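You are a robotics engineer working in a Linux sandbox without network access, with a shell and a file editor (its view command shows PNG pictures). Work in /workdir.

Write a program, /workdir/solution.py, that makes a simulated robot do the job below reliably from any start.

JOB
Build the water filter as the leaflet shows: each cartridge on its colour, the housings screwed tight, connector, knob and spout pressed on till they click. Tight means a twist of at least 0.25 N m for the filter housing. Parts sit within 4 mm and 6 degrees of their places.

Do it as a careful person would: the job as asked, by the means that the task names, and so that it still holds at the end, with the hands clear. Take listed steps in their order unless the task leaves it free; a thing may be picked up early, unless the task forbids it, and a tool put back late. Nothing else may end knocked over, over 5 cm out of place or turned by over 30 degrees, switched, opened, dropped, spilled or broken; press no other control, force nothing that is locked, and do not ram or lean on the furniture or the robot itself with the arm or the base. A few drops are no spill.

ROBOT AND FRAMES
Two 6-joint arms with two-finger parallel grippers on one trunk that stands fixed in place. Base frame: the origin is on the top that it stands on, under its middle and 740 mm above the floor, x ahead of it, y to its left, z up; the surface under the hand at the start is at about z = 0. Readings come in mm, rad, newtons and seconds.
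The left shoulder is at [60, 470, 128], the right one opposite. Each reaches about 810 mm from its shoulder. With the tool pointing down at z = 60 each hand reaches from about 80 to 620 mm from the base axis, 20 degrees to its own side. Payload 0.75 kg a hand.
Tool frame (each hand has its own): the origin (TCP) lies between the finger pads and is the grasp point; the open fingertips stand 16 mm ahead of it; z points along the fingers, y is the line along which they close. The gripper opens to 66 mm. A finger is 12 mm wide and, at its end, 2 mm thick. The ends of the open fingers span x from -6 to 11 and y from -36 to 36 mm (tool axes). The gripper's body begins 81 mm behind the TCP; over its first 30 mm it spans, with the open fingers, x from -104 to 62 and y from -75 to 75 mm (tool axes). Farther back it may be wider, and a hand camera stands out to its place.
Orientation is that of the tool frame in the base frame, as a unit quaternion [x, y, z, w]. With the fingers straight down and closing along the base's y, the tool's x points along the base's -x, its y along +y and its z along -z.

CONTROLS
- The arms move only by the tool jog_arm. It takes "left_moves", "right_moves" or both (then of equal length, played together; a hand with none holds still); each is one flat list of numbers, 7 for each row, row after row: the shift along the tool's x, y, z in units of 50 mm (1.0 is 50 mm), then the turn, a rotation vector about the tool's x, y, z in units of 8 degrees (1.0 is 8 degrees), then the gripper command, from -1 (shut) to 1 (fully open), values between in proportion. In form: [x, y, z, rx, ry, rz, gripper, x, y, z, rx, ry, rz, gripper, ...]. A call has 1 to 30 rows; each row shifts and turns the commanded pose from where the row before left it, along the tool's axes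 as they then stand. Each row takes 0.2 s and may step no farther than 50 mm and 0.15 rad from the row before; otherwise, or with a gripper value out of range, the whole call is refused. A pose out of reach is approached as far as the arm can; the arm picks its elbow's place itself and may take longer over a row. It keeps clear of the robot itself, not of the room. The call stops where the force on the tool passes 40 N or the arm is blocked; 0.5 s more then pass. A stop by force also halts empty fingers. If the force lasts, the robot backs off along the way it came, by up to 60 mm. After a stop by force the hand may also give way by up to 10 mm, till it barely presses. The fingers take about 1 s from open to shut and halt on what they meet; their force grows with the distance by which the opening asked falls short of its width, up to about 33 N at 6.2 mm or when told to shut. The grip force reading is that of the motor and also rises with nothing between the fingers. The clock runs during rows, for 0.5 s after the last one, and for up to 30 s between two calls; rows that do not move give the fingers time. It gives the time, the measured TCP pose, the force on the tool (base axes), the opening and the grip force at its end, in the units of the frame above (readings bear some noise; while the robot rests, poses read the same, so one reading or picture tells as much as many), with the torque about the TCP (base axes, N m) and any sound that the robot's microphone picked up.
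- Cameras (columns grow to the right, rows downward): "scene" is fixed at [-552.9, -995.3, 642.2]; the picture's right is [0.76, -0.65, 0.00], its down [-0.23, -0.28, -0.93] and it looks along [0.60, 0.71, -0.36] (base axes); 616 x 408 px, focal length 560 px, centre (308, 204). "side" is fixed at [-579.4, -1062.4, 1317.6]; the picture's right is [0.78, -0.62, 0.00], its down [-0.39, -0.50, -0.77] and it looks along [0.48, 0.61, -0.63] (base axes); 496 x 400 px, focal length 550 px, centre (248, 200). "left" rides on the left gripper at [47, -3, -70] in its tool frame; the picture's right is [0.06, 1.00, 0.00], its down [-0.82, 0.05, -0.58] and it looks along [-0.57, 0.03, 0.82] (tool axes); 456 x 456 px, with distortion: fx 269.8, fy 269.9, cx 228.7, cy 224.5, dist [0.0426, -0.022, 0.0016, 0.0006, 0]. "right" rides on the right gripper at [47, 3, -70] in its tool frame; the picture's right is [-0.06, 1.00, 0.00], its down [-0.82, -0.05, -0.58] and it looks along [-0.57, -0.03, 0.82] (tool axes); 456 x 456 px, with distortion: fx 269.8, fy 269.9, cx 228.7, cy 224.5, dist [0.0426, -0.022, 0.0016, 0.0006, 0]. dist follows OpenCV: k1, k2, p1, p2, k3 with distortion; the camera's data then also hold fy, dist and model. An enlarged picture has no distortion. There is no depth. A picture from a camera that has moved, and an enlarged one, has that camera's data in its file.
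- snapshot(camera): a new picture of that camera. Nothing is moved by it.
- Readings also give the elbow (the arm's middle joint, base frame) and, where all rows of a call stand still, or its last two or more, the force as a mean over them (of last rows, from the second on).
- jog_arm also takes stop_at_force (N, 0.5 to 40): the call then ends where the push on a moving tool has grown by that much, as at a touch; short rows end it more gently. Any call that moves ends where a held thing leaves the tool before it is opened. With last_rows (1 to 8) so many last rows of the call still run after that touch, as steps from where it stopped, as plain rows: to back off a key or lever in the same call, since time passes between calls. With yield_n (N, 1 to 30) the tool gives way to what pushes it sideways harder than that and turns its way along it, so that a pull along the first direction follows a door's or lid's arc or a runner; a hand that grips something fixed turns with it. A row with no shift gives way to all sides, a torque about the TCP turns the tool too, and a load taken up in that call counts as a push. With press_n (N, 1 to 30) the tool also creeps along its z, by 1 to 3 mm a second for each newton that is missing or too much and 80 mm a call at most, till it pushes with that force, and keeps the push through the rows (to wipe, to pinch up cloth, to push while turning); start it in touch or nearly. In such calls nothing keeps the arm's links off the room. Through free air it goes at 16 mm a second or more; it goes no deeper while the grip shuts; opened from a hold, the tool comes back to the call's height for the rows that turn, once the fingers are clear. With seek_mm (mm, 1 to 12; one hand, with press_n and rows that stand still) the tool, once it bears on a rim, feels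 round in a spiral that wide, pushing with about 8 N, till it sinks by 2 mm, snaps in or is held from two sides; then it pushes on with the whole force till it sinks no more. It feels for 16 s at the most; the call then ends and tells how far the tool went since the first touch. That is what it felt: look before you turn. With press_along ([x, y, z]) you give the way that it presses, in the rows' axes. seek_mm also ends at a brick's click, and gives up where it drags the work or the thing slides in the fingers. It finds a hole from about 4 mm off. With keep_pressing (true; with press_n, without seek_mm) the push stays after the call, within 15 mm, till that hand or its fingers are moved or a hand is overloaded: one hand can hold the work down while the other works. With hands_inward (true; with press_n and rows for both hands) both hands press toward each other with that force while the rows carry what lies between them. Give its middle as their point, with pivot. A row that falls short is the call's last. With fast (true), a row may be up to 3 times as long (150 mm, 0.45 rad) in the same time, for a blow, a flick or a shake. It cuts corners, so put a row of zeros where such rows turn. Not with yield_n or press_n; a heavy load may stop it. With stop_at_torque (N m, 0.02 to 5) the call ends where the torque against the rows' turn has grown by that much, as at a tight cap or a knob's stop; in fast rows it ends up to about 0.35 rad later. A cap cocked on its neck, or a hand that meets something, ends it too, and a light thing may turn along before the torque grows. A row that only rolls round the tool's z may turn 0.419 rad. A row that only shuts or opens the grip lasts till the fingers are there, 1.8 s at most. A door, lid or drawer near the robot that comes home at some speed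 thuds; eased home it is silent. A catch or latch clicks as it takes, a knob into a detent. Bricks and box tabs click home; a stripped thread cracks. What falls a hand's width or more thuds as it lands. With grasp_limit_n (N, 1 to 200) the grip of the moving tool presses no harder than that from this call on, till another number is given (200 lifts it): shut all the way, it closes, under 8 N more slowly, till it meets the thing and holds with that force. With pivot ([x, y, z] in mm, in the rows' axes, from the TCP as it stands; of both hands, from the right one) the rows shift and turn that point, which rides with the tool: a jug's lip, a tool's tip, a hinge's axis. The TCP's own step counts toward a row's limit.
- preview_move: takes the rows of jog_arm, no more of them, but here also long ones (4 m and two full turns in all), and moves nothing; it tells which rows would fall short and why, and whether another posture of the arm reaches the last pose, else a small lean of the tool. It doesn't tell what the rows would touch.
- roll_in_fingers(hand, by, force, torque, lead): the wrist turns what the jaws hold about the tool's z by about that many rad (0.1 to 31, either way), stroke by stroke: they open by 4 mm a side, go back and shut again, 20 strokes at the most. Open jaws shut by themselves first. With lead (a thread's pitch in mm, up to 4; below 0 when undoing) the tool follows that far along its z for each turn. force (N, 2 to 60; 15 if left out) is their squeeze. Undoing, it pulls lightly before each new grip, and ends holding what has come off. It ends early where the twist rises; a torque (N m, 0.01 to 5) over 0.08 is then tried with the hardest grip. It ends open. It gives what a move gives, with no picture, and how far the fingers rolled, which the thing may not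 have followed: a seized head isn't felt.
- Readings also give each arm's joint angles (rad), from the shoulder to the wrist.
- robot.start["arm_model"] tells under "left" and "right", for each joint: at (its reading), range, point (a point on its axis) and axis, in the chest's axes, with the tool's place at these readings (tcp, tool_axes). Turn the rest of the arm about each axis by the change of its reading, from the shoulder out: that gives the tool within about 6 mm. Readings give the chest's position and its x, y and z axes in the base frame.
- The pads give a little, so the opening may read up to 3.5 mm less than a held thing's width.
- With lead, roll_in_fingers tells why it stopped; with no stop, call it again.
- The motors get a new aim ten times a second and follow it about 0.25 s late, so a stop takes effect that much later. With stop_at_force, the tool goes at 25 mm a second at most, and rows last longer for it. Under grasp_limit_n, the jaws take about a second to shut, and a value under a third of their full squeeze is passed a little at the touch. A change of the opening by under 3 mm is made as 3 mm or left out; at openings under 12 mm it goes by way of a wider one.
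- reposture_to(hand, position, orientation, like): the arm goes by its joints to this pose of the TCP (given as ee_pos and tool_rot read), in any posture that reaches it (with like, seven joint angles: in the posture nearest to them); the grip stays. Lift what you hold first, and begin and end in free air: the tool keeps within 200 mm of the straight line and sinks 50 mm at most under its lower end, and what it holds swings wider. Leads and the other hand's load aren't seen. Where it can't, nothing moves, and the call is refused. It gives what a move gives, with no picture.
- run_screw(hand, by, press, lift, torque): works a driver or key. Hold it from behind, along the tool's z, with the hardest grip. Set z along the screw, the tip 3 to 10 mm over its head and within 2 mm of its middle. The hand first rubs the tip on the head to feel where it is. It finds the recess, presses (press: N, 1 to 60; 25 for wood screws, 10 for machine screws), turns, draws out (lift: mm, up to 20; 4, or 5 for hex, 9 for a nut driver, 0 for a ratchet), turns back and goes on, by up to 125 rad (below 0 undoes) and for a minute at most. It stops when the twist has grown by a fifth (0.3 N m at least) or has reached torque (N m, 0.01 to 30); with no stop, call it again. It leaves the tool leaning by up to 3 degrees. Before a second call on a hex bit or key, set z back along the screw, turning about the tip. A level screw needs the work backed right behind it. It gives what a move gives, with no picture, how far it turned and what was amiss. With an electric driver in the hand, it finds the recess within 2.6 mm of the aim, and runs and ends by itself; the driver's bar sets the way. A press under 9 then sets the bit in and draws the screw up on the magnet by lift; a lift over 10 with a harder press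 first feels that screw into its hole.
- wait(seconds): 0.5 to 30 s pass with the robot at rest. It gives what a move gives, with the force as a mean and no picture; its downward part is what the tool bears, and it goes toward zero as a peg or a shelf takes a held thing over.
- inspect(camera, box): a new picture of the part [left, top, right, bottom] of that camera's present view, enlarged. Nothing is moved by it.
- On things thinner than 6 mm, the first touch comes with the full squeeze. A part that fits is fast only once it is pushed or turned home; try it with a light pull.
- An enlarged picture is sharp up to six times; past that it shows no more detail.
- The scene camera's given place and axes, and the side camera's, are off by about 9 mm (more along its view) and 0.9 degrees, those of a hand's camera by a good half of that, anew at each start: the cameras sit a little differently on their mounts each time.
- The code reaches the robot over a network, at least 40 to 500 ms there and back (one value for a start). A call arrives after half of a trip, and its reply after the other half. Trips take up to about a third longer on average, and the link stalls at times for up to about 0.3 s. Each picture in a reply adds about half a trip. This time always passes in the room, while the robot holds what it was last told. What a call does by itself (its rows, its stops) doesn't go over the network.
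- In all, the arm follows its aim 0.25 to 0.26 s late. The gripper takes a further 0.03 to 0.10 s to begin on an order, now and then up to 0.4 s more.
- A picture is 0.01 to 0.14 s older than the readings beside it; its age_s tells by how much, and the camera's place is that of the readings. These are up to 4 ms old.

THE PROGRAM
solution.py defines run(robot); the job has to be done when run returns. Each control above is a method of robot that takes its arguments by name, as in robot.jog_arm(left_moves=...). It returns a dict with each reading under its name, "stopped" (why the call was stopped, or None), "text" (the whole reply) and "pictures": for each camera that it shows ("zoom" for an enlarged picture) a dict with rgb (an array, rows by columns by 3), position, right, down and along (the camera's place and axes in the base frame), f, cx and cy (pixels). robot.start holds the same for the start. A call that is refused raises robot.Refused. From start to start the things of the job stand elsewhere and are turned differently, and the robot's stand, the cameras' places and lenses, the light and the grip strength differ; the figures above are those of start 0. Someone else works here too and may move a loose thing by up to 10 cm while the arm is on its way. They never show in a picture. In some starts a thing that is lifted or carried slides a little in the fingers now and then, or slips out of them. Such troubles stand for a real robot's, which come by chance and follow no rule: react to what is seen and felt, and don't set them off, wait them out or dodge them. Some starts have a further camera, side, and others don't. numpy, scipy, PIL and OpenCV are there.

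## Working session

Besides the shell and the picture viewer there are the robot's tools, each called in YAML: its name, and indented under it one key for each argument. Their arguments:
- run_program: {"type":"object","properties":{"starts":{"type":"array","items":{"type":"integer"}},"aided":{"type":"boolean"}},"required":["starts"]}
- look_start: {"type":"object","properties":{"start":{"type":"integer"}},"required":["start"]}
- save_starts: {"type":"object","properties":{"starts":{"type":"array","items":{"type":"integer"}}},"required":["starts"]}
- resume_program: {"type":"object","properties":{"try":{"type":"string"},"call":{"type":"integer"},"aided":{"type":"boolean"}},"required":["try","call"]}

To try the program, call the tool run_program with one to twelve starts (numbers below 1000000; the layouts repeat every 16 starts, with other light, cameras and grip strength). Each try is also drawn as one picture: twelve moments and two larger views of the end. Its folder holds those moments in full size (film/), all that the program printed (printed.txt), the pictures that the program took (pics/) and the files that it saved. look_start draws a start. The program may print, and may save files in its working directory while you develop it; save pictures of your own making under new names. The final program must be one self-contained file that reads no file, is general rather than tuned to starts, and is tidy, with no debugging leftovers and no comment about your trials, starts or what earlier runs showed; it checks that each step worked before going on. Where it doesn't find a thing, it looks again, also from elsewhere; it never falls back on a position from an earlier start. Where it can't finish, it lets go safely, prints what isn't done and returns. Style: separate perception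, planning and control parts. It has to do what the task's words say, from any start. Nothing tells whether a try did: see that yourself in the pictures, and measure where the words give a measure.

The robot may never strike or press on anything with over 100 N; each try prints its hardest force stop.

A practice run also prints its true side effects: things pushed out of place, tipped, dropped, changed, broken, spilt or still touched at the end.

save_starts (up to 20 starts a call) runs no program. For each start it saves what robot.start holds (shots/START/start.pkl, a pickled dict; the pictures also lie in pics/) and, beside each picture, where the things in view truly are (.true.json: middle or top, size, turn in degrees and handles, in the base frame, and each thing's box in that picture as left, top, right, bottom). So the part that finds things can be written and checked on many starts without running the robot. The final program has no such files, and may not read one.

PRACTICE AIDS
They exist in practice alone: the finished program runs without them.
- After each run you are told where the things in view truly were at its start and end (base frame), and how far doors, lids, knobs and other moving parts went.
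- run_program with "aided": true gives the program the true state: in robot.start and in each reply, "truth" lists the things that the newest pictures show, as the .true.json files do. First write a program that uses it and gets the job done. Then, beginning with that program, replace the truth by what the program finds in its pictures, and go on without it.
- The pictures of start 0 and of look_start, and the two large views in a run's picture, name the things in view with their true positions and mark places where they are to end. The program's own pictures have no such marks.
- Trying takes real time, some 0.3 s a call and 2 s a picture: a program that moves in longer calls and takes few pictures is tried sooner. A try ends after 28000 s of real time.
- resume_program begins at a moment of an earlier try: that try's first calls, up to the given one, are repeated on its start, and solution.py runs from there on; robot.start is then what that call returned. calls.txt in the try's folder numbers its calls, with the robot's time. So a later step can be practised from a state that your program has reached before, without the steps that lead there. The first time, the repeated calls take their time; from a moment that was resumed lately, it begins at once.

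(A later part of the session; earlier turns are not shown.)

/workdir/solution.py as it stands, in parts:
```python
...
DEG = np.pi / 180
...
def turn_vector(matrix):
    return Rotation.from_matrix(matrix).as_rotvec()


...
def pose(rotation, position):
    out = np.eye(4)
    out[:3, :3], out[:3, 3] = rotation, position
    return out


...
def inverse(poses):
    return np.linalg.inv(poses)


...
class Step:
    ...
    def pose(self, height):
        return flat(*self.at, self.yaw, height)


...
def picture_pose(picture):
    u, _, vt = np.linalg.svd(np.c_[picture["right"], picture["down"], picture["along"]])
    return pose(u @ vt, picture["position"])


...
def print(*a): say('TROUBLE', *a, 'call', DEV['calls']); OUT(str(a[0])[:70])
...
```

```bash
cd /workdir; cat src/e_calibration.py src/f_scene.py src/f_tracking.py; cat dev/log.py dev/build.sh dev/mk.sh
```

```text
# ======================================================================
# Perception: calibrating the arms on the filter base
# ======================================================================


class Calibration:
    """Finds the errors of both arms, and the base's place, from how the base appears to the hands."""

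    def __init__(self, linkages):
        self.linkages = list(linkages)
        self.sightings = {linkage: [] for linkage in self.linkages}
        self.base = None

    def begin(self, views):
        """Find the base in the view that shows it best, and then in the others."""
        sightings = []
        for view in views:
            fit = spot_base(view)
            sightings.append((fit.merit * min(fit.count / 140, 1), view, fit))
            if sightings[-1][0] > 0.55:
                break
        merit, best_view, fit = max(sightings, key=lambda sighting: sighting[0])
        if merit < 0.3:
            raise Trouble("the base isn't to be seen")
        self.base = fit.pose
        self.add(best_view, fit)
        for view in views:
            if view is not best_view:
                self.use(view)

    def use(self, view):
        """Improve the calibration by the view, if that shows the base clearly."""
        view.locate()
        if view.shows(view.project(carry(self.base, SLAB_TOP * UP))):
            fit = spot_base(view, self.base)
            if fit.score > 0.6 and fit.likeness > 0.35 and fit.count > 80:
                self.add(view, fit)

    def add(self, view, fit):
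        into_camera = np.kron(np.eye(2), view.from_world[:3, :3])
        covariance = np.linalg.inv(into_camera @ fit.information @ into_camera.T + slack(50, 20))
        covariance += np.linalg.inv(slack(0.2, 0.06))
        weights = np.linalg.cholesky(np.linalg.inv(covariance)).T
        self.sightings[view.linkage].append((view.joints, view.from_world @ fit.pose, weights))
        self.solve()

    def misfits(self, linkage, base):
        joints, seen, weights = map(np.array, zip(*self.sightings[linkage]))
        predicted = inverse(linkage.true_tool(joints) @ linkage.camera_mount()) @ base
        turns = turn_vector(predicted[:, :3, :3] @ seen[:, :3, :3].transpose(0, 2, 1))
        return np.einsum("nij,nj->ni", weights, np.c_[predicted[:, :3, 3] - seen[:, :3, 3], turns])

    def solve(self):
        arms = [linkage for linkage in self.linkages if self.sightings[linkage]]

        def residuals(x):
            self.base = flat(x[0], x[1], x[2] * DEG)
            out = [x[3:]]
            for linkage, errors in zip(arms, x[3:].reshape(len(arms), -1)):
                linkage.errors = linkage.EXPECTED + errors * linkage.SPREAD
                misfit = self.misfits(linkage, self.base)
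                out.append((misfit / (1 + (misfit ** 2).sum(1, keepdims=True) / 20) ** 0.4).ravel())
            return np.concatenate(out)

        start = [self.base[:2, 3], [heading(self.base) / DEG]] + [(k.errors - k.EXPECTED) / k.SPREAD for k in arms]
        residuals(least_squares(residuals, np.concatenate(start), ftol=1e-3, max_nfev=12).x)


# ======================================================================
# Perception: what stands where
# ======================================================================

# Kinds that look alike are sought together. The plainest come first, and hide from the later ones.
SEARCH_ORDER = [[RING], [BOARD], [HOLDER], list(CARTRIDGES.values()), [HOUSING], [CONNECTOR], [KNOB]]
LEAST_MERIT = {RING: 0.18, BOARD: 0.2, HOLDER: 0.2, HOUSING: 0.16, CONNECTOR: 0.18, KNOB: 0.38, SPOUT: 0.2,
               BASE: 0.3, **{kind: 0.4 for kind in CARTRIDGES.values()}}
WALL = block([715, -1200, 0], [900, 1200, 1200], WHITE)
AROUND_POLE = tube(54, 0, 150, BLACK)


@dataclass(eq=False)
class Thing:
    kind: Kind
    pose: np.ndarray

    @property
    def shape(self):
        return placed(self.kind.shape, self.pose)

    @property
    def hull(self):
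        return placed(self.kind.hull, self.pose)

    @property
    def middle(self):
        return carry(self.pose, self.kind.middle)


def unexplored(low, high):
    """Room for whatever may stand on the table between these values of y."""
    return [block([-60, low, 0], [760, high, 175], BLACK), block([440, low, 0], [760, high, 280], BLACK)]


class Scene:
    """The things on the table. Mounted parts count as part of the base."""

    def __init__(self):
        self.base = Thing(BASE, None)
        self.things = []
        self.mounted = {}
        self.fences = unexplored(-1000, 1000)

    def of_kind(self, kind):
        return [thing for thing in self.things if thing.kind is kind]

    def missing(self, kind):
        count = len(self.of_kind(kind)) + sum(step.kind is kind for step in self.mounted)
        return (3 if kind in (RING, HOUSING) else 1) - count

    def shapes(self, *without):
        return FURNITURE + [s for thing in self.things if thing not in without for s in thing.shape]

    def hulls(self, *without):
        return FURNITURE + [s for thing in self.things if thing not in without for s in thing.hull]

    def obstacles(self, *without):
        return self.hulls(*without) + self.fences + [WALL, AROUND_POLE]

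    def mount(self, step, height):
        """Note that the step's part sits at that height on the base, or with None that it doesn't."""
        self.mounted.pop(step, None)
        if height is not None:
            self.mounted[step] = Thing(step.kind, step.pose(height))
        parts = self.mounted.values()
        self.base.kind = replace(BASE, shape=BASE.shape + [s for part in parts for s in part.shape],
                                 hull=BASE.hull + [s for part in parts for s in part.hull])

    def accept(self, found):
        """Add those of the (kind, fit) pairs that are clear enough, still missing and not inside another thing."""
        old, new = self.hulls(), []
        for kind, fit in sorted(found, key=lambda pair: -pair[1].merit):
            points = carry(fit.pose, surface_points(kind.hull))
            has_room = distance_to(old, points).min() > -4 and distance_to(new, points).min() > 5
            has_room &= all(np.linalg.norm(other.middle - points.mean(0)) > 18 for other in self.of_kind(kind))
            if fit.merit > LEAST_MERIT[kind] and self.missing(kind) > 0 and has_room:
                self.things.append(Thing(kind, fit.pose))
                new += self.things[-1].hull
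        return bool(new)

    def seek(self, kinds, views, region=WHOLE_TABLE):
        if SPOUT in kinds and self.missing(SPOUT) > 0:
            self.seek_spout_in_holder(views)
        while any(self.missing(kind) > 0 for kind in kinds):
            carriers = self.of_kind(BOARD) if RING in kinds else self.of_kind(RING) if BOARD in kinds else []
            found = [(kind, fit) for kind in kinds if self.missing(kind) > 0 for fit in
                     candidates(kind, views, self.shapes(), self.hulls(*carriers), region, 4 if kind.size > 70 else 9)]
            if not self.accept(found):
                break

    def seek_spout_in_holder(self, views):
        for holder in self.of_kind(HOLDER):
            places = [holder.pose @ about(2, side) @ SPOUT_IN_HOLDER for side in (0, np.pi)]
            fits = []
            for place, yaw in itertools.product(places, np.arange(0, 360, 15) * DEG):
                guess = place @ about(2, yaw) @ about(1, 2 * DEG)
                best_views = views_of(SPOUT, guess, views, self.shapes(), 4)
                fits.append(fit_shape(best_views, SPOUT.shape, guess, slack(2, (2, 2, 10)), self.shapes(), (5, 3, 1.5)))
            best = max(fits, key=lambda fit: fit.score)
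            if best.score > 0.4:
                self.things.append(Thing(SPOUT, best.pose))

    def seek_leaflet(self, views):
        fits = [judge(LEAFLET, views_of(LEAFLET, guess, views, [], 6), guess, slack((25, 25, 1), (0.5, 0.5, 4)),
                      self.shapes(), (20, 14, 10, 7, 4, 2)) for guess in
                guesses(LEAFLET_FOOT, LEAFLET_FOOT.rests[0], views, np.array([[380, -450], [650, 450]]), self.hulls(), 4)]
        best = max(fits, key=lambda fit: fit.merit, default=Fit(None))
        if best.score > 0.5:
            self.things.append(Thing(LEAFLET, best.pose))

    def explore(self, views):
        """Find what is still missing, but for the spout, which takes a closer look."""
        if not self.of_kind(LEAFLET):
            self.seek_leaflet(views)
        for kinds in SEARCH_ORDER:
            self.seek(kinds, views)

    def fence_off(self):
        """Keep the arms off the table to both sides of the job's things."""
        ys = [thing.middle[1] for thing in self.things]
        right, left = min(min(ys), -250), max(max(ys), 400)
        self.fences = [block([170, -1000, 0], [760, right - 100, 32], BLACK), block([-60, left + 100, 0], [760, 1000, 32], BLACK),
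                       *placed(unexplored(-1000, right - 230), shift(230)), *unexplored(left + 230, 1000)]
        if not self.of_kind(LEAFLET):
            self.fences.append(block([500, -250, 0], [760, 400, 270], PAPER))


# ======================================================================
# Perception: following things from close by
# ======================================================================

FAR_OFF, NEARBY, CLOSE = (20, 14, 10, 7, 4, 2, 1.5), (10, 7, 4, 2, 1.5), (5, 3, 2, 1.5, 1)


@dataclass(eq=False)
class Load:
    """A part in the fingers, with its pose in the tool's frame."""
    kind: Kind
    grip: Grip
    pose: np.ndarray
    was_pushed: bool = False


def aligned(kind, frame, like):
    """The pose of a round thing, turned about its own axis to be most like the other."""
    if not kind.is_round:
        return frame
    r = frame[:3, :3].T @ like[:3, :3]
    return frame @ about(2, np.arctan2(r[1, 0] - r[0, 1], r[0, 0] + r[1, 1]))


def local_slack(kind, frame, shift_mm):
    """How far a resting thing may seem from the pose to an arm that sees it from a new posture."""
    upright_and_round = kind.is_round and abs(frame[2, 2]) > 0.9
    tilt = 2.0 if kind is SPOUT else 0.6
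    return slack((shift_mm, shift_mm, min(shift_mm, 2.5)), (tilt, tilt, 0.01 if upright_and_round else shift_mm),
                 pivot=frame[:3, :3] @ kind.middle)


def end_for_end(kind, frame):
    return frame @ shift(*kind.middle) @ about(0, np.pi) @ shift(*-kind.middle)


def track(scene, thing, view, is_close):
    """Update the thing's pose from a view of it; False if it isn't about where it was."""
    kind, others = thing.kind, scene.shapes(thing)

    def fit_from(start, shift_mm, reaches):
        return judge(kind, [view], start, local_slack(kind, start, shift_mm), others, reaches)

    near = fit_from(thing.pose, 2, CLOSE) if is_close else fit_from(thing.pose, 7, FAR_OFF)
    if kind in (HOUSING, CONNECTOR):
        turned = fit_from(end_for_end(kind, near.pose), 4, NEARBY)
        near = turned if turned.merit > near.merit + 0.03 and turned.score > near.score else near
    # Edges that are found where they were expected tell enough, even where shadows spoil the colours.
    fits = [replace(near, likeness=max(near.likeness, 0.4))]
    if not is_close and kind is not SPOUT:
        fits += [fit_from(guess, 7, NEARBY) for rest in kind.rests for guess in guesses(
            kind, rest, [view], thing.middle[:2] + [[-35], [35]], scene.hulls(thing, *scene.of_kind(BOARD)), 1)]
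    best = max(fits, key=lambda fit: fit.merit + 0.03 * (fit is fits[0]))
    if best.merit < 0.8 * LEAST_MERIT[kind]:
        return False
    thing.pose = aligned(kind, best.pose, thing.pose)
    return True


def fit_seat(scene, view, seat, others, reaches):
    """Fit the base to a view of one of its seats."""
    base = scene.base
    prior = slack(2, 0.4, pivot=seat - base.pose[:3, 3]) + keep_depth(view, seat, base.pose, 0.2)
    return judge(base.kind, [view], base.pose, prior, others, reaches)


def around_base(scene, tool, load):
    """All that may hide the base or lie behind it."""
    return scene.shapes(scene.base) + (placed(load.kind.shape, tool @ load.pose) if load else [])


def track_base(scene, view, load, seat=None):
    """Update the base's pose from a view past the load, or a close one of a seat; False if it isn't about where it was."""
    base, others = scene.base, around_base(scene, view.tool, load)
    if seat is not None:
        fit = fit_seat(scene, view, seat, others, CLOSE)
    else:
        level = flat(*base.pose[:2, 3], heading(base.pose))
        fit = max((judge(base.kind, [view], level, slack((8, 8, 3), (0.7, 0.7, 2)), others, reaches)
                   for reaches in (FAR_OFF, NEARBY)), key=lambda fit: fit.score)
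    if fit.score < (0.5 if seat is None else 0.4) or fit.score < 0.65 and fit.likeness < 0.3:
        return False
    base.pose = fit.pose
    return True


def refind_base(scene, view, load):
    """Update the pose of a base that may have been moved; False if the view doesn't show it."""
    base, others = scene.base, around_base(scene, view.tool, load)
    starts = [flat(*base.pose[:2, 3], heading(base.pose))] + guesses(
        BASE, BASE.rests[0], [view], base.pose[:2, 3] + [[-130], [130]], FURNITURE, 3)
    best = max((judge(base.kind, [view], start, slack((15, 15, 3), (0.7, 0.7, 6)), others, FAR_OFF) for start in starts),
               key=lambda fit: fit.merit)
    if best.score < 0.55 or best.likeness < 0.35:
        return False
    base.pose = best.pose
    return True


def fit_load(scene, views, tool, load, scale, reaches, angle=0, slide=0, twist=0, more=0):
    """Fit a held part, starting from where it is if it has swung about the fingers' closing line, slid and twisted."""
    pads = carry(load.grip.tool, PADS)
    middle = carry(load.pose, pads)
    guess = tool @ shift(*middle) @ about(1, angle * DEG) @ shift(*-middle) @ load.pose @ flat(0, 0, twist * DEG, slide)
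    turns = np.array([4, 5, 3] if load.kind is RING else [1.5, 5, 1.5 if load.kind.is_round else 4])
    prior = slack(scale * np.array([3, 1.5, 3]), scale * turns, tool[:3, :3], guess[:3, :3] @ (pads - slide * UP))
    return fit_shape(views, load.kind.shape, guess, prior + more, scene.shapes(), reaches)


def track_load(scene, view, load):
    """Update how the part sits in the fingers from a view of the hand that holds it.

    Its distance from the camera is hard to see, and is kept unless the part is seen to have moved.
    """
    fit_from = functools.partial(fit_load, scene, [view], view.tool, load)
    pads, held = carry(load.grip.tool, PADS), view.tool @ load.pose
    best = kept = fit_from(0.3, CLOSE, more=keep_depth(view, held[:3, 3], held, 0.08))

    def rating(fit):
        return fit.score * min(fit.count / max(kept.count, 1), 1)

    moved = np.linalg.norm(carry(kept.pose, pads) - carry(held, pads))
    if load.was_pushed or kept.score < 0.5 or moved > 1.5 or angle_between(kept.pose[:3, 2], held[:3, 2]) > 3 * DEG:
        fits = [fit_from(1, NEARBY, slide=slide) for slide in np.arange(0, 0.18 * load.kind.size, 5.0)]
        free = max(fits + [fit_from(1.5, FAR_OFF, angle) for angle in (0, -12, 12, -25, 25)], key=rating)
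        best = free if rating(free) > rating(kept) + 0.08 else kept
    if best.score < 0.38:
        return False
    load.pose = inverse(view.tool) @ best.pose
    return True


def witness_load(scene, views, tool, load, seat):
    """Update how the part sits in the fingers from views of the other hand, which are lined up on the seat."""
    for view in views:
        view.clear &= covered(view, placed(hand_hull(load.grip.width), tool)) == 0
        fit = fit_seat(scene, view, seat, around_base(scene, tool, load), NEARBY)
        if fit.score > 0.45:
            view.move(scene.base.pose @ inverse(fit.pose))
    trial = replace(load)
    for change, amounts in (("angle", (0, -3, 3, -6, 6, -10, 10, -15, 15, -21, 21)), ("twist", (0, -5, 5, -11, 11, -18, 18)),
                            ("slide", (0, -5, 5, 10, 15))):
        fits = [fit_load(scene, views, tool, trial, 1, NEARBY, **{change: amount}) for amount in amounts]
        best = max(fits, key=lambda fit: fit.score + 0.02 * (fit is fits[0]))
        trial.pose = inverse(tool) @ best.pose
    if best.score < 0.45 or best.count < 50:
        return False
    load.pose = trial.pose
    return True


def seated_pose(scene, step, views, height):
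    """Where the step's part is, in the frame of its seat at that height; None if it isn't about there."""
    seat, kind = scene.base.pose @ step.pose(height), step.kind
    starts = [np.eye(4), shift(z=step.mouth - height)]
    if kind is RING:
        starts += [about(2, angle) @ shift(-7, 0, 12) @ about(1, -25 * DEG) @ about(2, -angle) for angle in np.arange(6) * 60 * DEG]
    fits = [judge(kind, views, seat @ start, slack((2, 2, 4), (4, 4, 0.01 if kind.is_round else 6), seat[:3, :3]),
                  scene.shapes(), NEARBY) for start in starts]
    best = max(fits, key=lambda fit: fit.merit + 0.03 * (fit is fits[0]))
    return inverse(seat) @ best.pose if best.merit > 0.7 * LEAST_MERIT[kind] else None


def is_seated(offset):
    if offset is None:
        return False
    return np.hypot(*offset[:2, 3]) < 3.5 and -6 < offset[2, 3] < 3.2 and angle_between(offset[:3, 2], UP) < 5 * DEG


def hangs_on_collar(offset):
    return offset is not None and np.hypot(*offset[:2, 3]) < 8 and angle_between(offset[:3, 2], UP) > 4 * DEG


# ---------------- practice only: logging, checkpoints
import pickle, time, base64, traceback
np.set_printoptions(precision=1, suppress=True, linewidth=250)
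T0 = time.time()
DEV = dict(calls=0, truth={}, trace=open('trace.txt', 'w'), views=[], last=None, pics=0, t=0)
import builtins
OUT = builtins.print
def note(*a): OUT(*a, file=DEV['trace'], flush=True)
def say(*a): note('!', *a)
def print(*a): say('TROUBLE', *a, 'call', DEV['calls']); OUT(str(a[0])[:70])
class Counting:
    def __init__(s, r): s.r = r; s.start = r.start; s.Refused = r.Refused
    def __getattr__(s, name):
        f = getattr(s.r, name)
        def call(**kw):
            DEV['calls'] += 1
            try: rep = f(**kw)
            except s.r.Refused as e: say('REFUSED', name, str(e)[:200]); raise
            DEV['t'] = rep.get('t', DEV['t']); DEV['last'] = rep
            if rep.get('pictures'): DEV['truth'] = rep.get('truth') or []; DEV['pics'] += 1
            if rep.get('stopped'): say('  STOPPED', name, rep['stopped'], 'call', DEV['calls'])
            if rep.get('heard'): say('  HEARD', rep['heard'], 'call', DEV['calls'])
            if name == 'roll_in_fingers': say('  rolled', rep.get('fingers rolled'), rep.get('strokes'))
            return rep
        return call
def truth_near(name, p):
    t = [x for x in DEV['truth'] if x['name'] == name]
    return min(t, key=lambda x: np.linalg.norm(np.array(x['centre']) - p)) if t else None
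def tstr(name, p):
    t = truth_near(name, p)
    return '' if not t else 'TRUE %s y%.0f t%s z%s' % (np.array(t['centre']), t['yaw'], t['tilt'], t['foot_top_z'])
_as_view = Arm.as_view
def as_view(self, p):
    v = _as_view(self, p); v.number = len(DEV['views'])
    DEV['views'].append(dict(side=self.side, pic={k: (cv2.imencode('.png', np.ascontiguousarray(p[k]))[1] if k == 'rgb' else p[k]) for k in p}, joints=v.joints, opening=v.opening, call=DEV['calls'], truth=DEV['truth']))
    return v
Arm.as_view = as_view
def scene_state(S):
    return dict(things=[(t.kind.name, t.pose.copy()) for t in S.things], mounted=[(STEPS.index(k), t.pose[2, 3]) for k, t in S.mounted.items()],
                fences=[(s.frame, s.half) for s in S.fences])
def load_state(l): return l and (l.kind.name, l.grip.tool, l.grip.width, l.pose.copy())
def fitstr(): return ' '.join('%.2f/%.2f/%d' % (f.score, f.likeness, f.count) for f in DEV['fits'][:7])
def wrap_tracker(name):
    fn = globals()[name]
    def w(scene, *a):
        DEV['fits'] = []
        view = a[1] if name == 'track' else a[0]
        obj = a[0] if name == 'track' else a[1] if name == 'track_load' else scene.base
        before = obj.pose.copy()
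        DEV['views'][view.number].setdefault('uses', []).append((name, scene_state(scene), scene.things.index(obj) if name == 'track' else load_state(a[1]), a[2] if len(a) > 2 else None))
        r = fn(scene, *a)
        d = difference(obj.pose, before)
        p = view.tool @ obj.pose if name == 'track_load' else obj.pose
        mid = carry(p, obj.kind.middle if 'base' not in name else [0, 0, 29])
        (note if r else say)('   %s #%d %s %s d%s r%s at %s %s' % (name, view.number, r, fitstr(), d[:3], d[3:] / DEG, mid, tstr(obj.kind.name, mid)))
        return r
    globals()[name] = w
for _n in ('track', 'track_base', 'track_load', 'refind_base'): wrap_tracker(_n)
_witness_load = witness_load
def witness_load(scene, views, tool, load, seat):
    DEV['fits'] = []; before = tool @ load.pose
    DEV['views'][views[0].number]['witness'] = ([v.number for v in views], scene_state(scene), tool, load_state(load), seat)
    r = _witness_load(scene, views, tool, load, seat); p = tool @ load.pose; d = difference(p, before); mid = carry(p, load.kind.middle)
    say('  witness %s %s base %s best %.2f/%d d%s r%s yaw %.1f base yaw %.1f tilt %.1f %s' % ([v.number for v in views], r, ' '.join('%.2f/%d' % (f.score, f.count) for f in DEV['fits'][:len(views)]),
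        max(f.score for f in DEV['fits'][-5:]), DEV['fits'][-5].count, d[:3], d[3:] / DEG, wrap(heading(p) + np.pi / 2) / DEG, heading(scene.base.pose) / DEG, angle_between(p[:3, 2], UP) / DEG, tstr(load.kind.name, mid)))
    return r
_seated_pose = seated_pose
def seated_pose(scene, step, views, height):
    if not views: return _seated_pose(scene, step, views, height)
    DEV['views'][views[0].number].setdefault('uses', []).append(('seated', scene_state(scene), STEPS.index(step), height)); DEV['fits'] = []
    o = _seated_pose(scene, step, views, height); p = carry(scene.base.pose @ step.pose(height), step.kind.middle)
    m = [f.merit for f in DEV['fits']]
    say('  seated #%d %s %.2f vs %.2f' % (views[0].number, is_seated(o), m[0], max(m[1:])), *(() if o is None else (o[:3, 3], turn_vector(o[:3, :3]) / DEG)), tstr(step.kind.name, p))
    return o
_fit_shape = fit_shape
def fit_shape(*a, **k):
    f = _fit_shape(*a, **k); DEV.setdefault('fits', []).append(f); return f
_roll = Arm.roll
def roll(self, to, pace, **k):
    try: _roll(self, to, pace, **k)
    finally: note('      %d roll to %.2f pace %.2f q6 %.2f twist %.2f f%s at %s w%.1f' % (DEV['calls'], to, pace, self.joints[5], -np.array(DEV['last'][self.side + '_wrist_torque']) @ self.tool[:3, 2], self.force, self.tool[:3, 3], self.opening))
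Arm.roll = roll
_step = Stroke.step
def step_(self, advance, is_guided=False):
    try: _step(self, advance, is_guided)
    finally:
        a = self.arm; f = a.force; lat = self.force + self.along * self.push
        lag = (carry(a.linkage.true_tool(a.aim), self.point) - carry(a.tool, self.point)) @ self.along
        note('      %d adv%.1f left%.1f off%.1f tw%.1f push%.0f(%.0f) lag%.1f lat%.0f w%.1f' % (DEV['calls'], advance, self.left, np.linalg.norm(self.aside), np.linalg.norm(difference(self.goal, a.tool)[3:]) / DEG, self.push, -f @ self.along, lag, np.linalg.norm(lat), a.opening))
Stroke.step = step_
def wrap_method(cls, name):
    fn = getattr(cls, name)
    def w(self, *a, **k):
        note('  >', name, DEV['calls'])
        r = fn(self, *a, **k)
        if name == 'pick': say('  picked w%.1f grip %.1f' % (self.arm.opening, DEV['last'][self.arm.side + '_gripper_force']))
        if name == 'enter': say('  enter', r, 'left %.1f push %.0f' % (a[1].left, a[1].push), 'call', DEV['calls'])
        return r
    setattr(cls, name, w)
for _n in ('approach', 'pass_on', 'pick', 'hover', 'let_go', 'press_ring', 'set_down', 'insert', 'enter', 'tighten', 'recover'): wrap_method(Job, _n)
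_plan_step = plan_step
def plan_step(linkages, scene, step, things, failures):
    tr = _plan_step(linkages, scene, step, things, failures)
    if not np.isfinite(tr.cost): say(' plan NONE', [t.middle for t in things]); return tr
    say(' plan %s at %s %s slope %.0f cost %.1f' % (step.kind.name, tr.thing.middle[:2].round(), 'LR'[linkages.index(tr.linkage)], np.degrees(np.arcsin(-tr.grip.tool[2, 2])), tr.cost),
        'f' * int(tr.grip.tool[2, 0] > .01), 'PASS' * len(tr.passes), '' if tr.table_pose is None else 'STAGE %s up %.0f' % (tr.table_pose[:3, 3], tr.table_pose[2, 2]))
    return tr
KINDS = {k.name: k for k in [BASE, RING, BOARD, HOLDER, HOUSING, CONNECTOR, KNOB, SPOUT, LEAFLET, *CARTRIDGES.values()]}
def save(job, index):
    c = job.cell
    st = dict(index=index, calls=DEV['calls'], scene=scene_state(c.scene), arm=c.arms.index(job.arm), parked=[a in c.parked for a in c.arms],
              arms=[dict(errors=a.linkage.errors, mount=a.linkage.mount, aim=a.aim, known=a.aim_is_known, jaws=a.jaws) for a in c.arms])
    pickle.dump(st, open('ck%02d.pkl' % index, 'wb'))
def restore(job, st):
    c = job.cell; S = c.scene
    for a, d, p in zip(c.arms, st['arms'], st['parked']):
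        a.linkage.errors, a.linkage.mount, a.linkage.calibrated = d['errors'], d['mount'], True
        a.aim, a.aim_is_known, a.jaws = d['aim'], d['known'], d['jaws']
        if p: c.parked.add(a)
    for n, p in st['scene']['things']:
        if n == BASE.name: S.base.pose = p; S.things.append(S.base)
        else: S.things.append(Thing(KINDS[n], p))
    for k, (n, p) in enumerate(st['scene']['mounted']): S.mount(STEPS[k], p[2, 3]) if isinstance(n, str) else S.mount(STEPS[n], p)
    S.fences = [Solid(f, h, BLACK) for f, h in st['scene']['fences']]
    job.arm = c.arms[st['arm']]; DEV['calls'] += st['calls']
def dev_run(robot, checkpoint=None, steps=None):
    robot = Counting(robot); job = None
    try:
        if checkpoint: robot.start = robot.wait(seconds=0.5)
        job = Job(robot); first = 0
        if checkpoint:
            st = pickle.loads(base64.b64decode(checkpoint)); restore(job, st); first = st['index']
        else:
            job.cell.survey(); S = job.scene
            say('surveyed %.0fs' % (time.time() - T0), 'missing', [k.name for k in KINDS.values() if k is not BASE and S.missing(k) > 0], 'base', S.base.pose[:2, 3], round(heading(S.base.pose) / DEG))
        for i in (steps if steps is not None else range(first, len(STEPS))):
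            save(job, i); say('STEP %d call %d t %.0f real %.0f' % (i, DEV['calls'], DEV['t'], time.time() - T0))
            job.do(STEPS[i])
        save(job, i + 1); say('END call %d t %.0f real %.0f' % (DEV['calls'], DEV['t'], time.time() - T0))
        OUT('DONE', 'calls', DEV['calls'], 'real %.0f' % (time.time() - T0))
    except Trouble as e:
        say('GIVEN UP', e); OUT('GIVEN UP', e, 'call', DEV['calls'])
    except Exception:
        say('call', DEV['calls'], traceback.format_exc()); OUT(traceback.format_exc()[-300:])
    try: job.finish()
    except Exception: say('call', DEV['calls'], traceback.format_exc()); OUT(traceback.format_exc()[-300:])
    if job: pickle.dump(dict(views=DEV['views'], arms={a.side: (a.linkage.errors, a.linkage.mount) for a in job.cell.arms}), open('views.pkl', 'wb'))
#!/bin/bash
# build.sh [extra files]: solution.py from the sources, with optional practice code appended
cd /workdir; cat src/*.py "$@" > solution.py
#!/bin/bash
# mk.sh STEPS [RUNDIR CKINDEX]: practice build; STEPS is a python expression or None
cd /workdir
if [ -n "$2" ]; then CK="'$(base64 -w0 runs/$2/ck$(printf %02d $3).pkl)'"; python3 -c "import pickle;print('resume at call',pickle.load(open('runs/$2/ck%02d.pkl'%$3,'rb'))['calls'])"; else CK=None; fi
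printf "\ndef run(robot): dev_run(robot, $CK, $1)\n" > /tmp/tail.py
dev/build.sh dev/log.py $EXTRA /tmp/tail.py; python3 -m py_compile solution.py && rm -rf __pycache__
```

```bash
cd /workdir; cat > /tmp/mountexp.py <<'EOF'

np.set_printoptions(precision=2, suppress=True, linewidth=200)
def run(robot):
    def rp(reply, side): return pose(Rotation.from_quat(reply[f"{side}_tool_rot"]).as_matrix(), reply[f"{side}_ee_pos"])
    def show(tag, reply, pic, side):
        m = inverse(rp(reply, side)) @ picture_pose(pic)
        print(tag, side, m[:3, 3], turn_vector(m[:3, :3]) / DEG, 'read', np.array(reply[f"{side}_ee_pos"]))
    side = 'left'
    print(robot.start['left_ee_pos'], robot.start['left_tool_rot'], robot.start['pictures']['left']['position'], robot.start['pictures']['left']['right'])
    show('start', robot.start, robot.start['pictures'][side], side)
    s = robot.snapshot(camera=side); print(list(s.keys()))
    show('snap', robot.start, s['pictures'][side], side)
    for k in range(2):
        r = robot.wait(seconds=1); show('wait', r, robot.snapshot(camera=side)['pictures'][side], side)
    for k in range(5):
        row = [0.4 * (-1) ** k, 0.3, 0.1, 0.3, -0.4 * (-1) ** k, 0.8, 1]
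        r = robot.jog_arm(left_moves=row + [0, 0, 0, 0, 0, 0, 1])
        if k == 0: print(list(r.keys()), list(r.get('pictures', {}).keys()))
        show('jog ', r, robot.snapshot(camera=side)['pictures'][side], side)
        r = robot.wait(seconds=1); show('wait', r, robot.snapshot(camera=side)['pictures'][side], side)
EOF
dev/build.sh /tmp/mountexp.py; python3 -m py_compile solution.py; rm -rf __pycache__
```

```text
(no output)
```

run_program:
  starts: [55,61]

```text
start 55: the program ran to its end; ended at 17 s after 25 calls; force stops 0; side effects: none; picture: runs/053_start55/film.png
truly, at the start (base frame, mm): filter base middle [277.0, 73.0, 29.0], turned -91.0 degrees; sealing ring middle [219.0, 319.0, 17.0], turned -88.0 degrees; sediment cartridge middle [426.0, 185.0, 48.0], turned -62.0 degrees; sealing ring middle [309.0, 323.0, 17.0], turned -88.0 degrees; carbon cartridge middle [325.0, 453.0, 48.0], turned -66.0 degrees; sealing ring middle [399.0, 326.0, 17.0], turned -88.0 degrees; mineral cartridge middle [239.0, 400.0, 48.0], turned -166.0 degrees; filter housing middle [392.0, -128.0, 28.0], turned 56.0 degrees; filter housing middle [385.0, 61.0, 28.0], turned -81.0 degrees; filter housing middle [529.0, -133.0, 28.0], turned 171.0 degrees; hose connector middle [372.0, -202.0, 10.0], turned 150.0 degrees; flow knob middle [191.0, -323.0, 11.0], turned 2.0 degrees; filter spout middle [379.0, -327.0, 85.0], turned -34.0 degrees; ribbed board middle [309.0, 323.0, 7.0], turned -88.0 degrees; spout holder middle [354.0, -294.0, 13.0], turned -93.0 degrees; filter leaflet middle [579.0, 163.0, 133.0], turned -92.0 degrees
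truly, at the end (base frame, mm): filter base middle [277.0, 73.0, 29.0], turned -91.0 degrees; sealing ring middle [219.0, 319.0, 17.0], turned -88.0 degrees; sediment cartridge middle [426.0, 185.0, 48.0], turned -62.0 degrees; sealing ring middle [309.0, 323.0, 17.0], turned -88.0 degrees; carbon cartridge middle [325.0, 453.0, 48.0], turned -66.0 degrees; sealing ring middle [399.0, 326.0, 17.0], turned -88.0 degrees; mineral cartridge middle [239.0, 400.0, 48.0], turned -166.0 degrees; filter housing middle [392.0, -128.0, 28.0], turned 56.0 degrees; filter housing middle [385.0, 61.0, 28.0], turned -81.0 degrees; filter housing middle [529.0, -133.0, 28.0], turned 171.0 degrees; hose connector middle [372.0, -202.0, 10.0], turned 150.0 degrees; flow knob middle [191.0, -323.0, 11.0], turned 2.0 degrees; filter spout middle [379.0, -327.0, 85.0], turned -34.0 degrees; ribbed board middle [309.0, 323.0, 7.0], turned -88.0 degrees; spout holder middle [354.0, -294.0, 13.0], turned -93.0 degrees; filter leaflet middle [579.0, 163.0, 133.0], turned -92.0 degrees
[330.7, 256.2, 275.8] [0.001, 1.0, 0.005, -0.006] [284.6 252.4 346.4] [-0.06  1.    0.01]
start left [ 46.94  -3.19 -70.08] [-28.07 -26.44  83.59] read [330.7 256.2 275.8]
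['stopped', 'text', 'taken', 'pictures']
snap left [ 46.94  -3.19 -70.08] [-28.07 -26.44  83.59] read [330.7 256.2 275.8]
wait left [ 46.8   -3.33 -70.16] [-28.07 -26.33  83.62] read [330.8 256.1 275.7]
wait left [ 46.8   -3.23 -70.16] [-28.07 -26.33  83.62] read [330.8 256.1 275.6]
['stopped', 'text', 't', 'left_ee_pos', 'left_tool_rot', 'left_wrist_force', 'left_wrist_torque', 'left_gripper_width', 'left_gripper_force', 'left_joint angles', 'left_elbow', 'right_ee_pos', 'right_tool_rot', 'right_wrist_force', 'right_wrist_torque', 'right_gripper_width', 'right_gripper_force', 'right_joint angles', 'right_elbow', "left joints allow a turn about the tool's z of", 'chest position', 'chest axes', 'pictures'] []
jog  left [ 47.    -2.6  -70.36] [-27.94 -26.51  83.59] read [312.5 270.2 269.7]
wait left [ 46.89  -2.69 -70.35] [-27.95 -26.5   83.61] read [312.3 270.3 269.6]
jog  left [ 46.65  -2.77 -70.2 ] [-28.12 -26.54  83.59] read [330.9 284.6 266.1]
wait left [ 46.61  -2.78 -70.29] [-28.03 -26.5   83.59] read [331.1 284.5 266.4]
jog  left [ 47.01  -2.81 -70.07] [-27.94 -26.43  83.62] read [317.2 300.1 258.9]
wait left [ 46.54  -2.39 -70.32] [-28.05 -26.39  83.68] read [317.  300.9 258.9]
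jog  left [ 46.89  -2.58 -70.63] [-28.01 -26.4   83.54] read [338.2 309.8 253.3]
wait left [ 46.9   -2.63 -70.66] [-28.1  -26.35  83.56] read [338.4 309.6 253.6]
jog  left [ 46.59  -2.71 -70.21] [-28.   -26.44  83.65] read [329.8 329.5 246.7]
wait left [ 46.78  -2.65 -70.14] [-28.1  -26.51  83.64] read [329.6 329.5 246.6]

start 61: the program ran to its end; ended at 18 s after 25 calls; force stops 0; side effects: none; picture: runs/053_start61/film.png
truly, at the start (base frame, mm): filter base middle [278.0, -20.0, 29.0], turned -87.0 degrees; sealing ring middle [159.0, 254.0, 17.0], turned -96.0 degrees; sediment cartridge middle [397.0, 448.0, 48.0], turned -103.0 degrees; sealing ring middle [248.0, 244.0, 17.0], turned -96.0 degrees; carbon cartridge middle [246.0, 420.0, 48.0], turned -170.0 degrees; sealing ring middle [338.0, 234.0, 17.0], turned -96.0 degrees; mineral cartridge middle [167.0, 376.0, 48.0], turned 95.0 degrees; filter housing middle [468.0, -291.0, 28.0], turned -134.0 degrees; filter housing middle [105.0, -306.0, 28.0], turned 20.0 degrees; filter housing middle [116.0, -138.0, 28.0], turned 179.0 degrees; hose connector middle [380.0, -94.0, 10.0], turned -149.0 degrees; flow knob middle [232.0, -443.0, 11.0], turned 103.0 degrees; filter spout middle [327.0, -325.0, 85.0], turned -19.0 degrees; ribbed board middle [248.0, 244.0, 7.0], turned -96.0 degrees; spout holder middle [295.0, -299.0, 13.0], turned -79.0 degrees; filter leaflet middle [559.0, 42.0, 133.0], turned -91.0 degrees
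truly, at the end (base frame, mm): filter base middle [278.0, -20.0, 29.0], turned -87.0 degrees; sealing ring middle [159.0, 254.0, 17.0], turned -96.0 degrees; sediment cartridge middle [397.0, 448.0, 48.0], turned -103.0 degrees; sealing ring middle [248.0, 244.0, 17.0], turned -96.0 degrees; carbon cartridge middle [246.0, 420.0, 48.0], turned -170.0 degrees; sealing ring middle [338.0, 234.0, 17.0], turned -96.0 degrees; mineral cartridge middle [167.0, 376.0, 48.0], turned 95.0 degrees; filter housing middle [468.0, -291.0, 28.0], turned -134.0 degrees; filter housing middle [105.0, -306.0, 28.0], turned 20.0 degrees; filter housing middle [116.0, -138.0, 28.0], turned 179.0 degrees; hose connector middle [380.0, -94.0, 10.0], turned -149.0 degrees; flow knob middle [232.0, -443.0, 11.0], turned 103.0 degrees; filter spout middle [327.0, -325.0, 85.0], turned -19.0 degrees; ribbed board middle [248.0, 244.0, 7.0], turned -96.0 degrees; spout holder middle [295.0, -299.0, 13.0], turned -79.0 degrees; filter leaflet middle [559.0, 42.0, 133.0], turned -91.0 degrees
[300.1, 186.6, 287.2] [0.002, 1.0, 0.004, -0.005] [253.6 182.8 358.3] [-0.06  1.    0.01]
start left [ 47.19  -3.42 -70.66] [-28.23 -26.45  83.63] read [300.1 186.6 287.2]
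['stopped', 'text', 'taken', 'pictures']
snap left [ 47.19  -3.42 -70.66] [-28.23 -26.45  83.63] read [300.1 186.6 287.2]
wait left [ 47.19  -3.42 -70.66] [-28.22 -26.47  83.62] read [300.1 186.6 287.2]
wait left [ 47.2   -3.32 -70.76] [-28.21 -26.48  83.62] read [300.1 186.5 287.2]
['stopped', 'text', 't', 'left_ee_pos', 'left_tool_rot', 'left_wrist_force', 'left_wrist_torque', 'left_gripper_width', 'left_gripper_force', 'left_joint angles', 'left_elbow', 'right_ee_pos', 'right_tool_rot', 'right_wrist_force', 'right_wrist_torque', 'right_gripper_width', 'right_gripper_force', 'right_joint angles', 'right_elbow', "left joints allow a turn about the tool's z of", 'chest position', 'chest axes', 'pictures'] []
jog  left [ 46.9   -3.07 -70.55] [-28.09 -26.44  83.72] read [283.6 201.6 280.5]
wait left [ 47.13  -3.19 -70.46] [-28.21 -26.51  83.6 ] read [283.5 201.7 280.4]
jog  left [ 46.79  -3.36 -70.84] [-28.15 -26.48  83.65] read [300.2 214.6 278.8]
wait left [ 46.88  -3.37 -70.74] [-28.15 -26.49  83.65] read [300.3 214.6 279.1]
jog  left [ 46.9   -3.23 -70.11] [-28.19 -26.49  83.66] read [285.7 230.6 272.5]
wait left [ 46.93  -3.13 -70.12] [-28.19 -26.51  83.65] read [285.6 230.7 272.4]
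jog  left [ 46.9   -3.29 -70.49] [-28.21 -26.53  83.7 ] read [308.2 240.  269.1]
wait left [ 47.03  -3.23 -70.4 ] [-28.21 -26.56  83.69] read [308.4 239.8 269.4]
jog  left [ 46.21  -3.45 -70.28] [-28.14 -26.4   83.68] read [299.  259.1 259.2]
wait left [ 46.12  -3.42 -70.38] [-28.15 -26.43  83.66] read [298.6 259.3 259.2]
```

```bash
cd /workdir; cat src/f_finding.py
```

```text
# ======================================================================
# Perception: finding things
# ======================================================================

CELL = 3.0
WHOLE_TABLE = np.array([[-30, -660], [690, 690]])


def colour_features(rgb):
    """Brightness and two colour differences, such that light and colour cast only add to them."""
    r, g, b = np.moveaxis(np.log(np.asarray(rgb, np.float32) + 25), -1, 0)
    return np.stack([(r + g + b) / 3, 0.9 * (r - g), 0.7 * (b - (r + g) / 2)], -1)


def covered(view, solids):
    """Mask of the pixels that the solids take up."""
    mask = np.zeros(view.rgb.shape[:2], np.uint8)
    for s in solids:
        if s.is_round:
            corners = np.vstack([circle(s.radius + 1, z) for z in (-s.half[2], s.half[2])])
        else:
            corners = lattice(*(np.linspace(-h, h, 5) for h in s.half + 1))
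        points = carry(view.from_world @ s.frame, corners)
        points = points[points[:, 2] > 10]
        if len(points):
            cv2.fillConvexPoly(mask, cv2.convexHull(view.pixels(points).round().astype(np.int32)), 1)
    return mask


def appearance(view, kind):
    """The picture in which to seek the kind. Chrome has no colour of its own, so for it fine contrast counts as brightness."""
    if kind is not SPOUT:
        return view.image
    detail = np.abs(view.image - cv2.GaussianBlur(view.image, (0, 0), 2.0)).mean(2)
    return cv2.merge([100 + 8 * cv2.GaussianBlur(np.minimum(detail, 12), (0, 0), 1.2)] * 3)


def overhead(kind, views, level, region, known):
    """The plane at that height as the views show it, the bare table being zero."""
    xs, ys = (np.arange(low, high, CELL) for low, high in region.T)
    cells = np.stack([*np.meshgrid(xs, ys, indexing="ij"), np.full((len(xs), len(ys)), level)], -1)
    total, weight = np.zeros(cells.shape, np.float32), np.zeros(cells.shape[:2], np.float32)
    for view in views:
        pixels = view.project(cells)
        seen = view.shows(pixels)
        if seen.sum() > 50:
            seen &= view.sample(pixels, covered(view, known)) == 0
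        if seen.sum() <= 50:
            continue
        features = colour_features(view.sample(pixels, appearance(view, kind)))
        share = seen * (300 / np.linalg.norm(cells - view.pose[:3, 3], axis=-1)) ** 4
        total += share[..., None] * (features - np.median(features[seen], 0))
        weight += share
    return cells, total / np.maximum(weight, 1e-6)[..., None]


def solid_features(solids, which):
    return colour_features(np.array([s.colour for s in solids] + [TABLE])[which])


def template(kind, frame):
    """The thing seen from above, with a mask of it and a margin around it."""
    steps = np.arange(-int(kind.size / 2 / CELL) - 6, int(kind.size / 2 / CELL) + 7) * CELL
    rays = unit(lattice(steps, steps, -4000))
    lowered = shift(z=-4000) @ frame
    _, which = cast(placed(kind.shape, lowered), rays)
    inside = (cast(placed(kind.hull, lowered), rays)[1] >= 0).reshape(len(steps), -1)
    mask = cv2.distanceTransform((~inside).astype(np.uint8), cv2.DIST_L2, 3) < np.clip(kind.size / 4, 9, 18) / CELL
    features = solid_features(kind.shape, which).reshape(*mask.shape, 3)
    return cv2.GaussianBlur(features, (0, 0), 0.8), mask.astype(np.float32)


def resemblance(picture, features, mask, yaw):
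    """Correlation of the picture with the turned template, at each cell; faint contrast counts less."""
    middle = (len(mask) - 1) / 2
    turning = cv2.getRotationMatrix2D((middle, middle), yaw / DEG, 1)
    mask = cv2.warpAffine(mask, turning, mask.shape)
    features = cv2.warpAffine(features, turning, mask.shape, borderMode=cv2.BORDER_REPLICATE)
    features -= np.einsum("ijc,ij->c", features, mask) / mask.sum()
    energy = np.einsum("ijc,ijc,ij", features, features, mask)

    def summed(image, kernel):
        return cv2.filter2D(image, -1, kernel, borderType=cv2.BORDER_CONSTANT)

    agreement = sum(summed(picture[..., c], features[..., c] * mask) for c in range(3))
    variance = summed((picture ** 2).sum(-1), mask) - (summed(picture, mask) ** 2).sum(-1) / mask.sum()
    return agreement / np.sqrt(energy * (np.maximum(variance, 0) + 0.25 * energy))


def guesses(kind, rest, views, region, known, count):
    """The poses in which the thing best matches the view from above."""
    margin = kind.size / 2 + 18
    cells, picture = overhead(kind, views, rest.level, region + [[-margin], [margin]], known)
    features, mask = template(kind, rest.pose)
    yaws = np.arange(0, 360, 15 if kind.size < 130 else 7.5) * DEG if rest.has_heading else [0.0]
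    scores = np.array([resemblance(picture, features, mask, yaw) for yaw in yaws])
    best = scores.max(0) * ((cells[..., :2] >= region[0]) & (cells[..., :2] <= region[1])).all(-1)
    found = []
    while len(found) < count and best.max() > 0.25:
        i, j = np.unravel_index(best.argmax(), best.shape)
        found.append(flat(*cells[i, j, :2], yaws[scores[:, i, j].argmax()]))
        best[np.linalg.norm(cells - cells[i, j], axis=-1) < min(kind.size / 2, 45)] = 0
    turns = np.arange(0, 360, 180 if kind.size > 70 else 45) * DEG if rest.has_heading else [0.0]
    return [place @ about(2, angle) @ rest.pose for place in found for angle in turns]


def likeness(kind, view, frame, others):
    """Correlation between the colours that the view shows on and around the thing, and those expected."""
    solids, others = placed(kind.shape, view.from_world @ frame), placed(others, view.from_world)
    corners = np.vstack([carry(s.frame, lattice(*np.outer(s.half, [-1, 1]))) for s in solids])
    spots = np.clip(corners[:, :2] / np.maximum(corners[:, 2:], 10), -1, 1)
    low, high = spots.min(0), spots.max(0)
    rays = unit(lattice(*np.linspace(low - (high - low) / 6, high + (high - low) / 6, 36).T, 1))
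    scene = solids + in_front_of(others, rays)
    _, which = cast(scene, rays)
    own = (which >= 0) & (which < len(solids))
    pixels = view.pixels(100 * rays)
    near = cv2.dilate(own.reshape(36, 36).astype(np.uint8), np.ones((9, 9))).ravel() > 0
    use = near & view.shows(pixels)
    if (use & own).sum() < 12:
        return 0.0
    expected = solid_features(scene, which[use])
    seen = colour_features(view.sample(pixels[use][None], appearance(view, kind))[0])
    expected, seen = expected - expected.mean(0), seen - seen.mean(0)
    energy = (expected ** 2).sum() + 1e-6
    return (expected * seen).sum() / np.sqrt(energy * ((seen ** 2).sum() + 0.1 * energy))


def views_of(kind, frame, views, others, count=3):
    """The views that show the thing best: whole, large and not hidden."""
    points = carry(frame, surface_points(kind.hull))
    merits = []
    for view in views:
        local = carry(view.from_world, points)
        shown = view.shows(view.pixels(local)) & (local[:, 2] > 20)
        if others and shown.any():
            shown &= cast(placed(others, view.from_world), unit(local))[0] > np.linalg.norm(local, axis=1) - 15
        merits.append((shown.mean() > 0.25) * shown.mean() ** 2 * view.focal[0] / np.linalg.norm(local.mean(0)))
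    return [views[k] for k in np.argsort(merits)[::-1][:count] if merits[k] > 0]


def surface_points(solids):
    """Points spread through the solids, a little under their surface."""
    def section(s):
        if s.is_round:
            return np.vstack([circle((s.radius + s.bore) / 2, 0, 3) * bool(s.bore), circle(0.88 * s.radius, 0, 8)])
        return lattice(*np.outer(s.half[:2], [-0.85, 0, 0.85]), 0)

    return np.vstack([carry(s.frame, section(s) + z * s.half[2] * UP) for s in solids for z in (-0.9, 0, 0.9)])


def resting_slack(kind, frame, shift_mm):
    """How far a thing that rests on something may be from the pose."""
    upright_and_round = kind.is_round and abs(frame[2, 2]) > 0.9
    return slack((shift_mm, shift_mm, 1.5), (0.4, 0.4, 0.01 if upright_and_round else shift_mm * 1.5),
                 pivot=frame[:3, :3] @ kind.middle)


def judge(kind, views, guess, prior, others, reaches=(7, 4, 2, 1.5)):
    """Fit the thing from the guess, and rate the fit by its edges and its colours."""
    result = fit_shape(views, kind.shape, guess, prior, others, reaches)
    if result.count:
        result.likeness = np.mean([likeness(kind, view, result.pose, others) for view in views])
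    return result


def candidates(kind, views, others, hiding, region, count):
    """Fits of the kind, in all its ways to rest, within the region."""
    fits = []
    for rest in kind.rests:
        for guess in guesses(kind, rest, views, region, hiding, count):
            best_views = views_of(kind, guess, views, others)
            if best_views:
                fits.append(judge(kind, best_views, guess, resting_slack(kind, guess, 6), others))
    return fits


def spot_base(view, expected=None):
    """The best fit of the base in one view of an arm that may be well off its readings."""
    wide = (14, 10, 7, 4, 2, 1.5)
    fits = [Fit(expected)] if expected is None else [judge(BASE, [view], expected, slack(12, 3), FURNITURE, wide)]
    if fits[0].score < 0.68:
        region = WHOLE_TABLE if expected is None else expected[:2, 3] + [[-70], [70]]
        fits += [judge(BASE, [view], guess, slack(20, (5, 5, 8)), FURNITURE, wide)
                 for guess in guesses(BASE, BASE.rests[0], [view], region, FURNITURE, 2)
                 if expected is None or guess[:3, 0] @ expected[:3, 0] > 0.9]
    return max(fits, key=lambda fit: fit.merit * min(fit.count / 140, 1))
```

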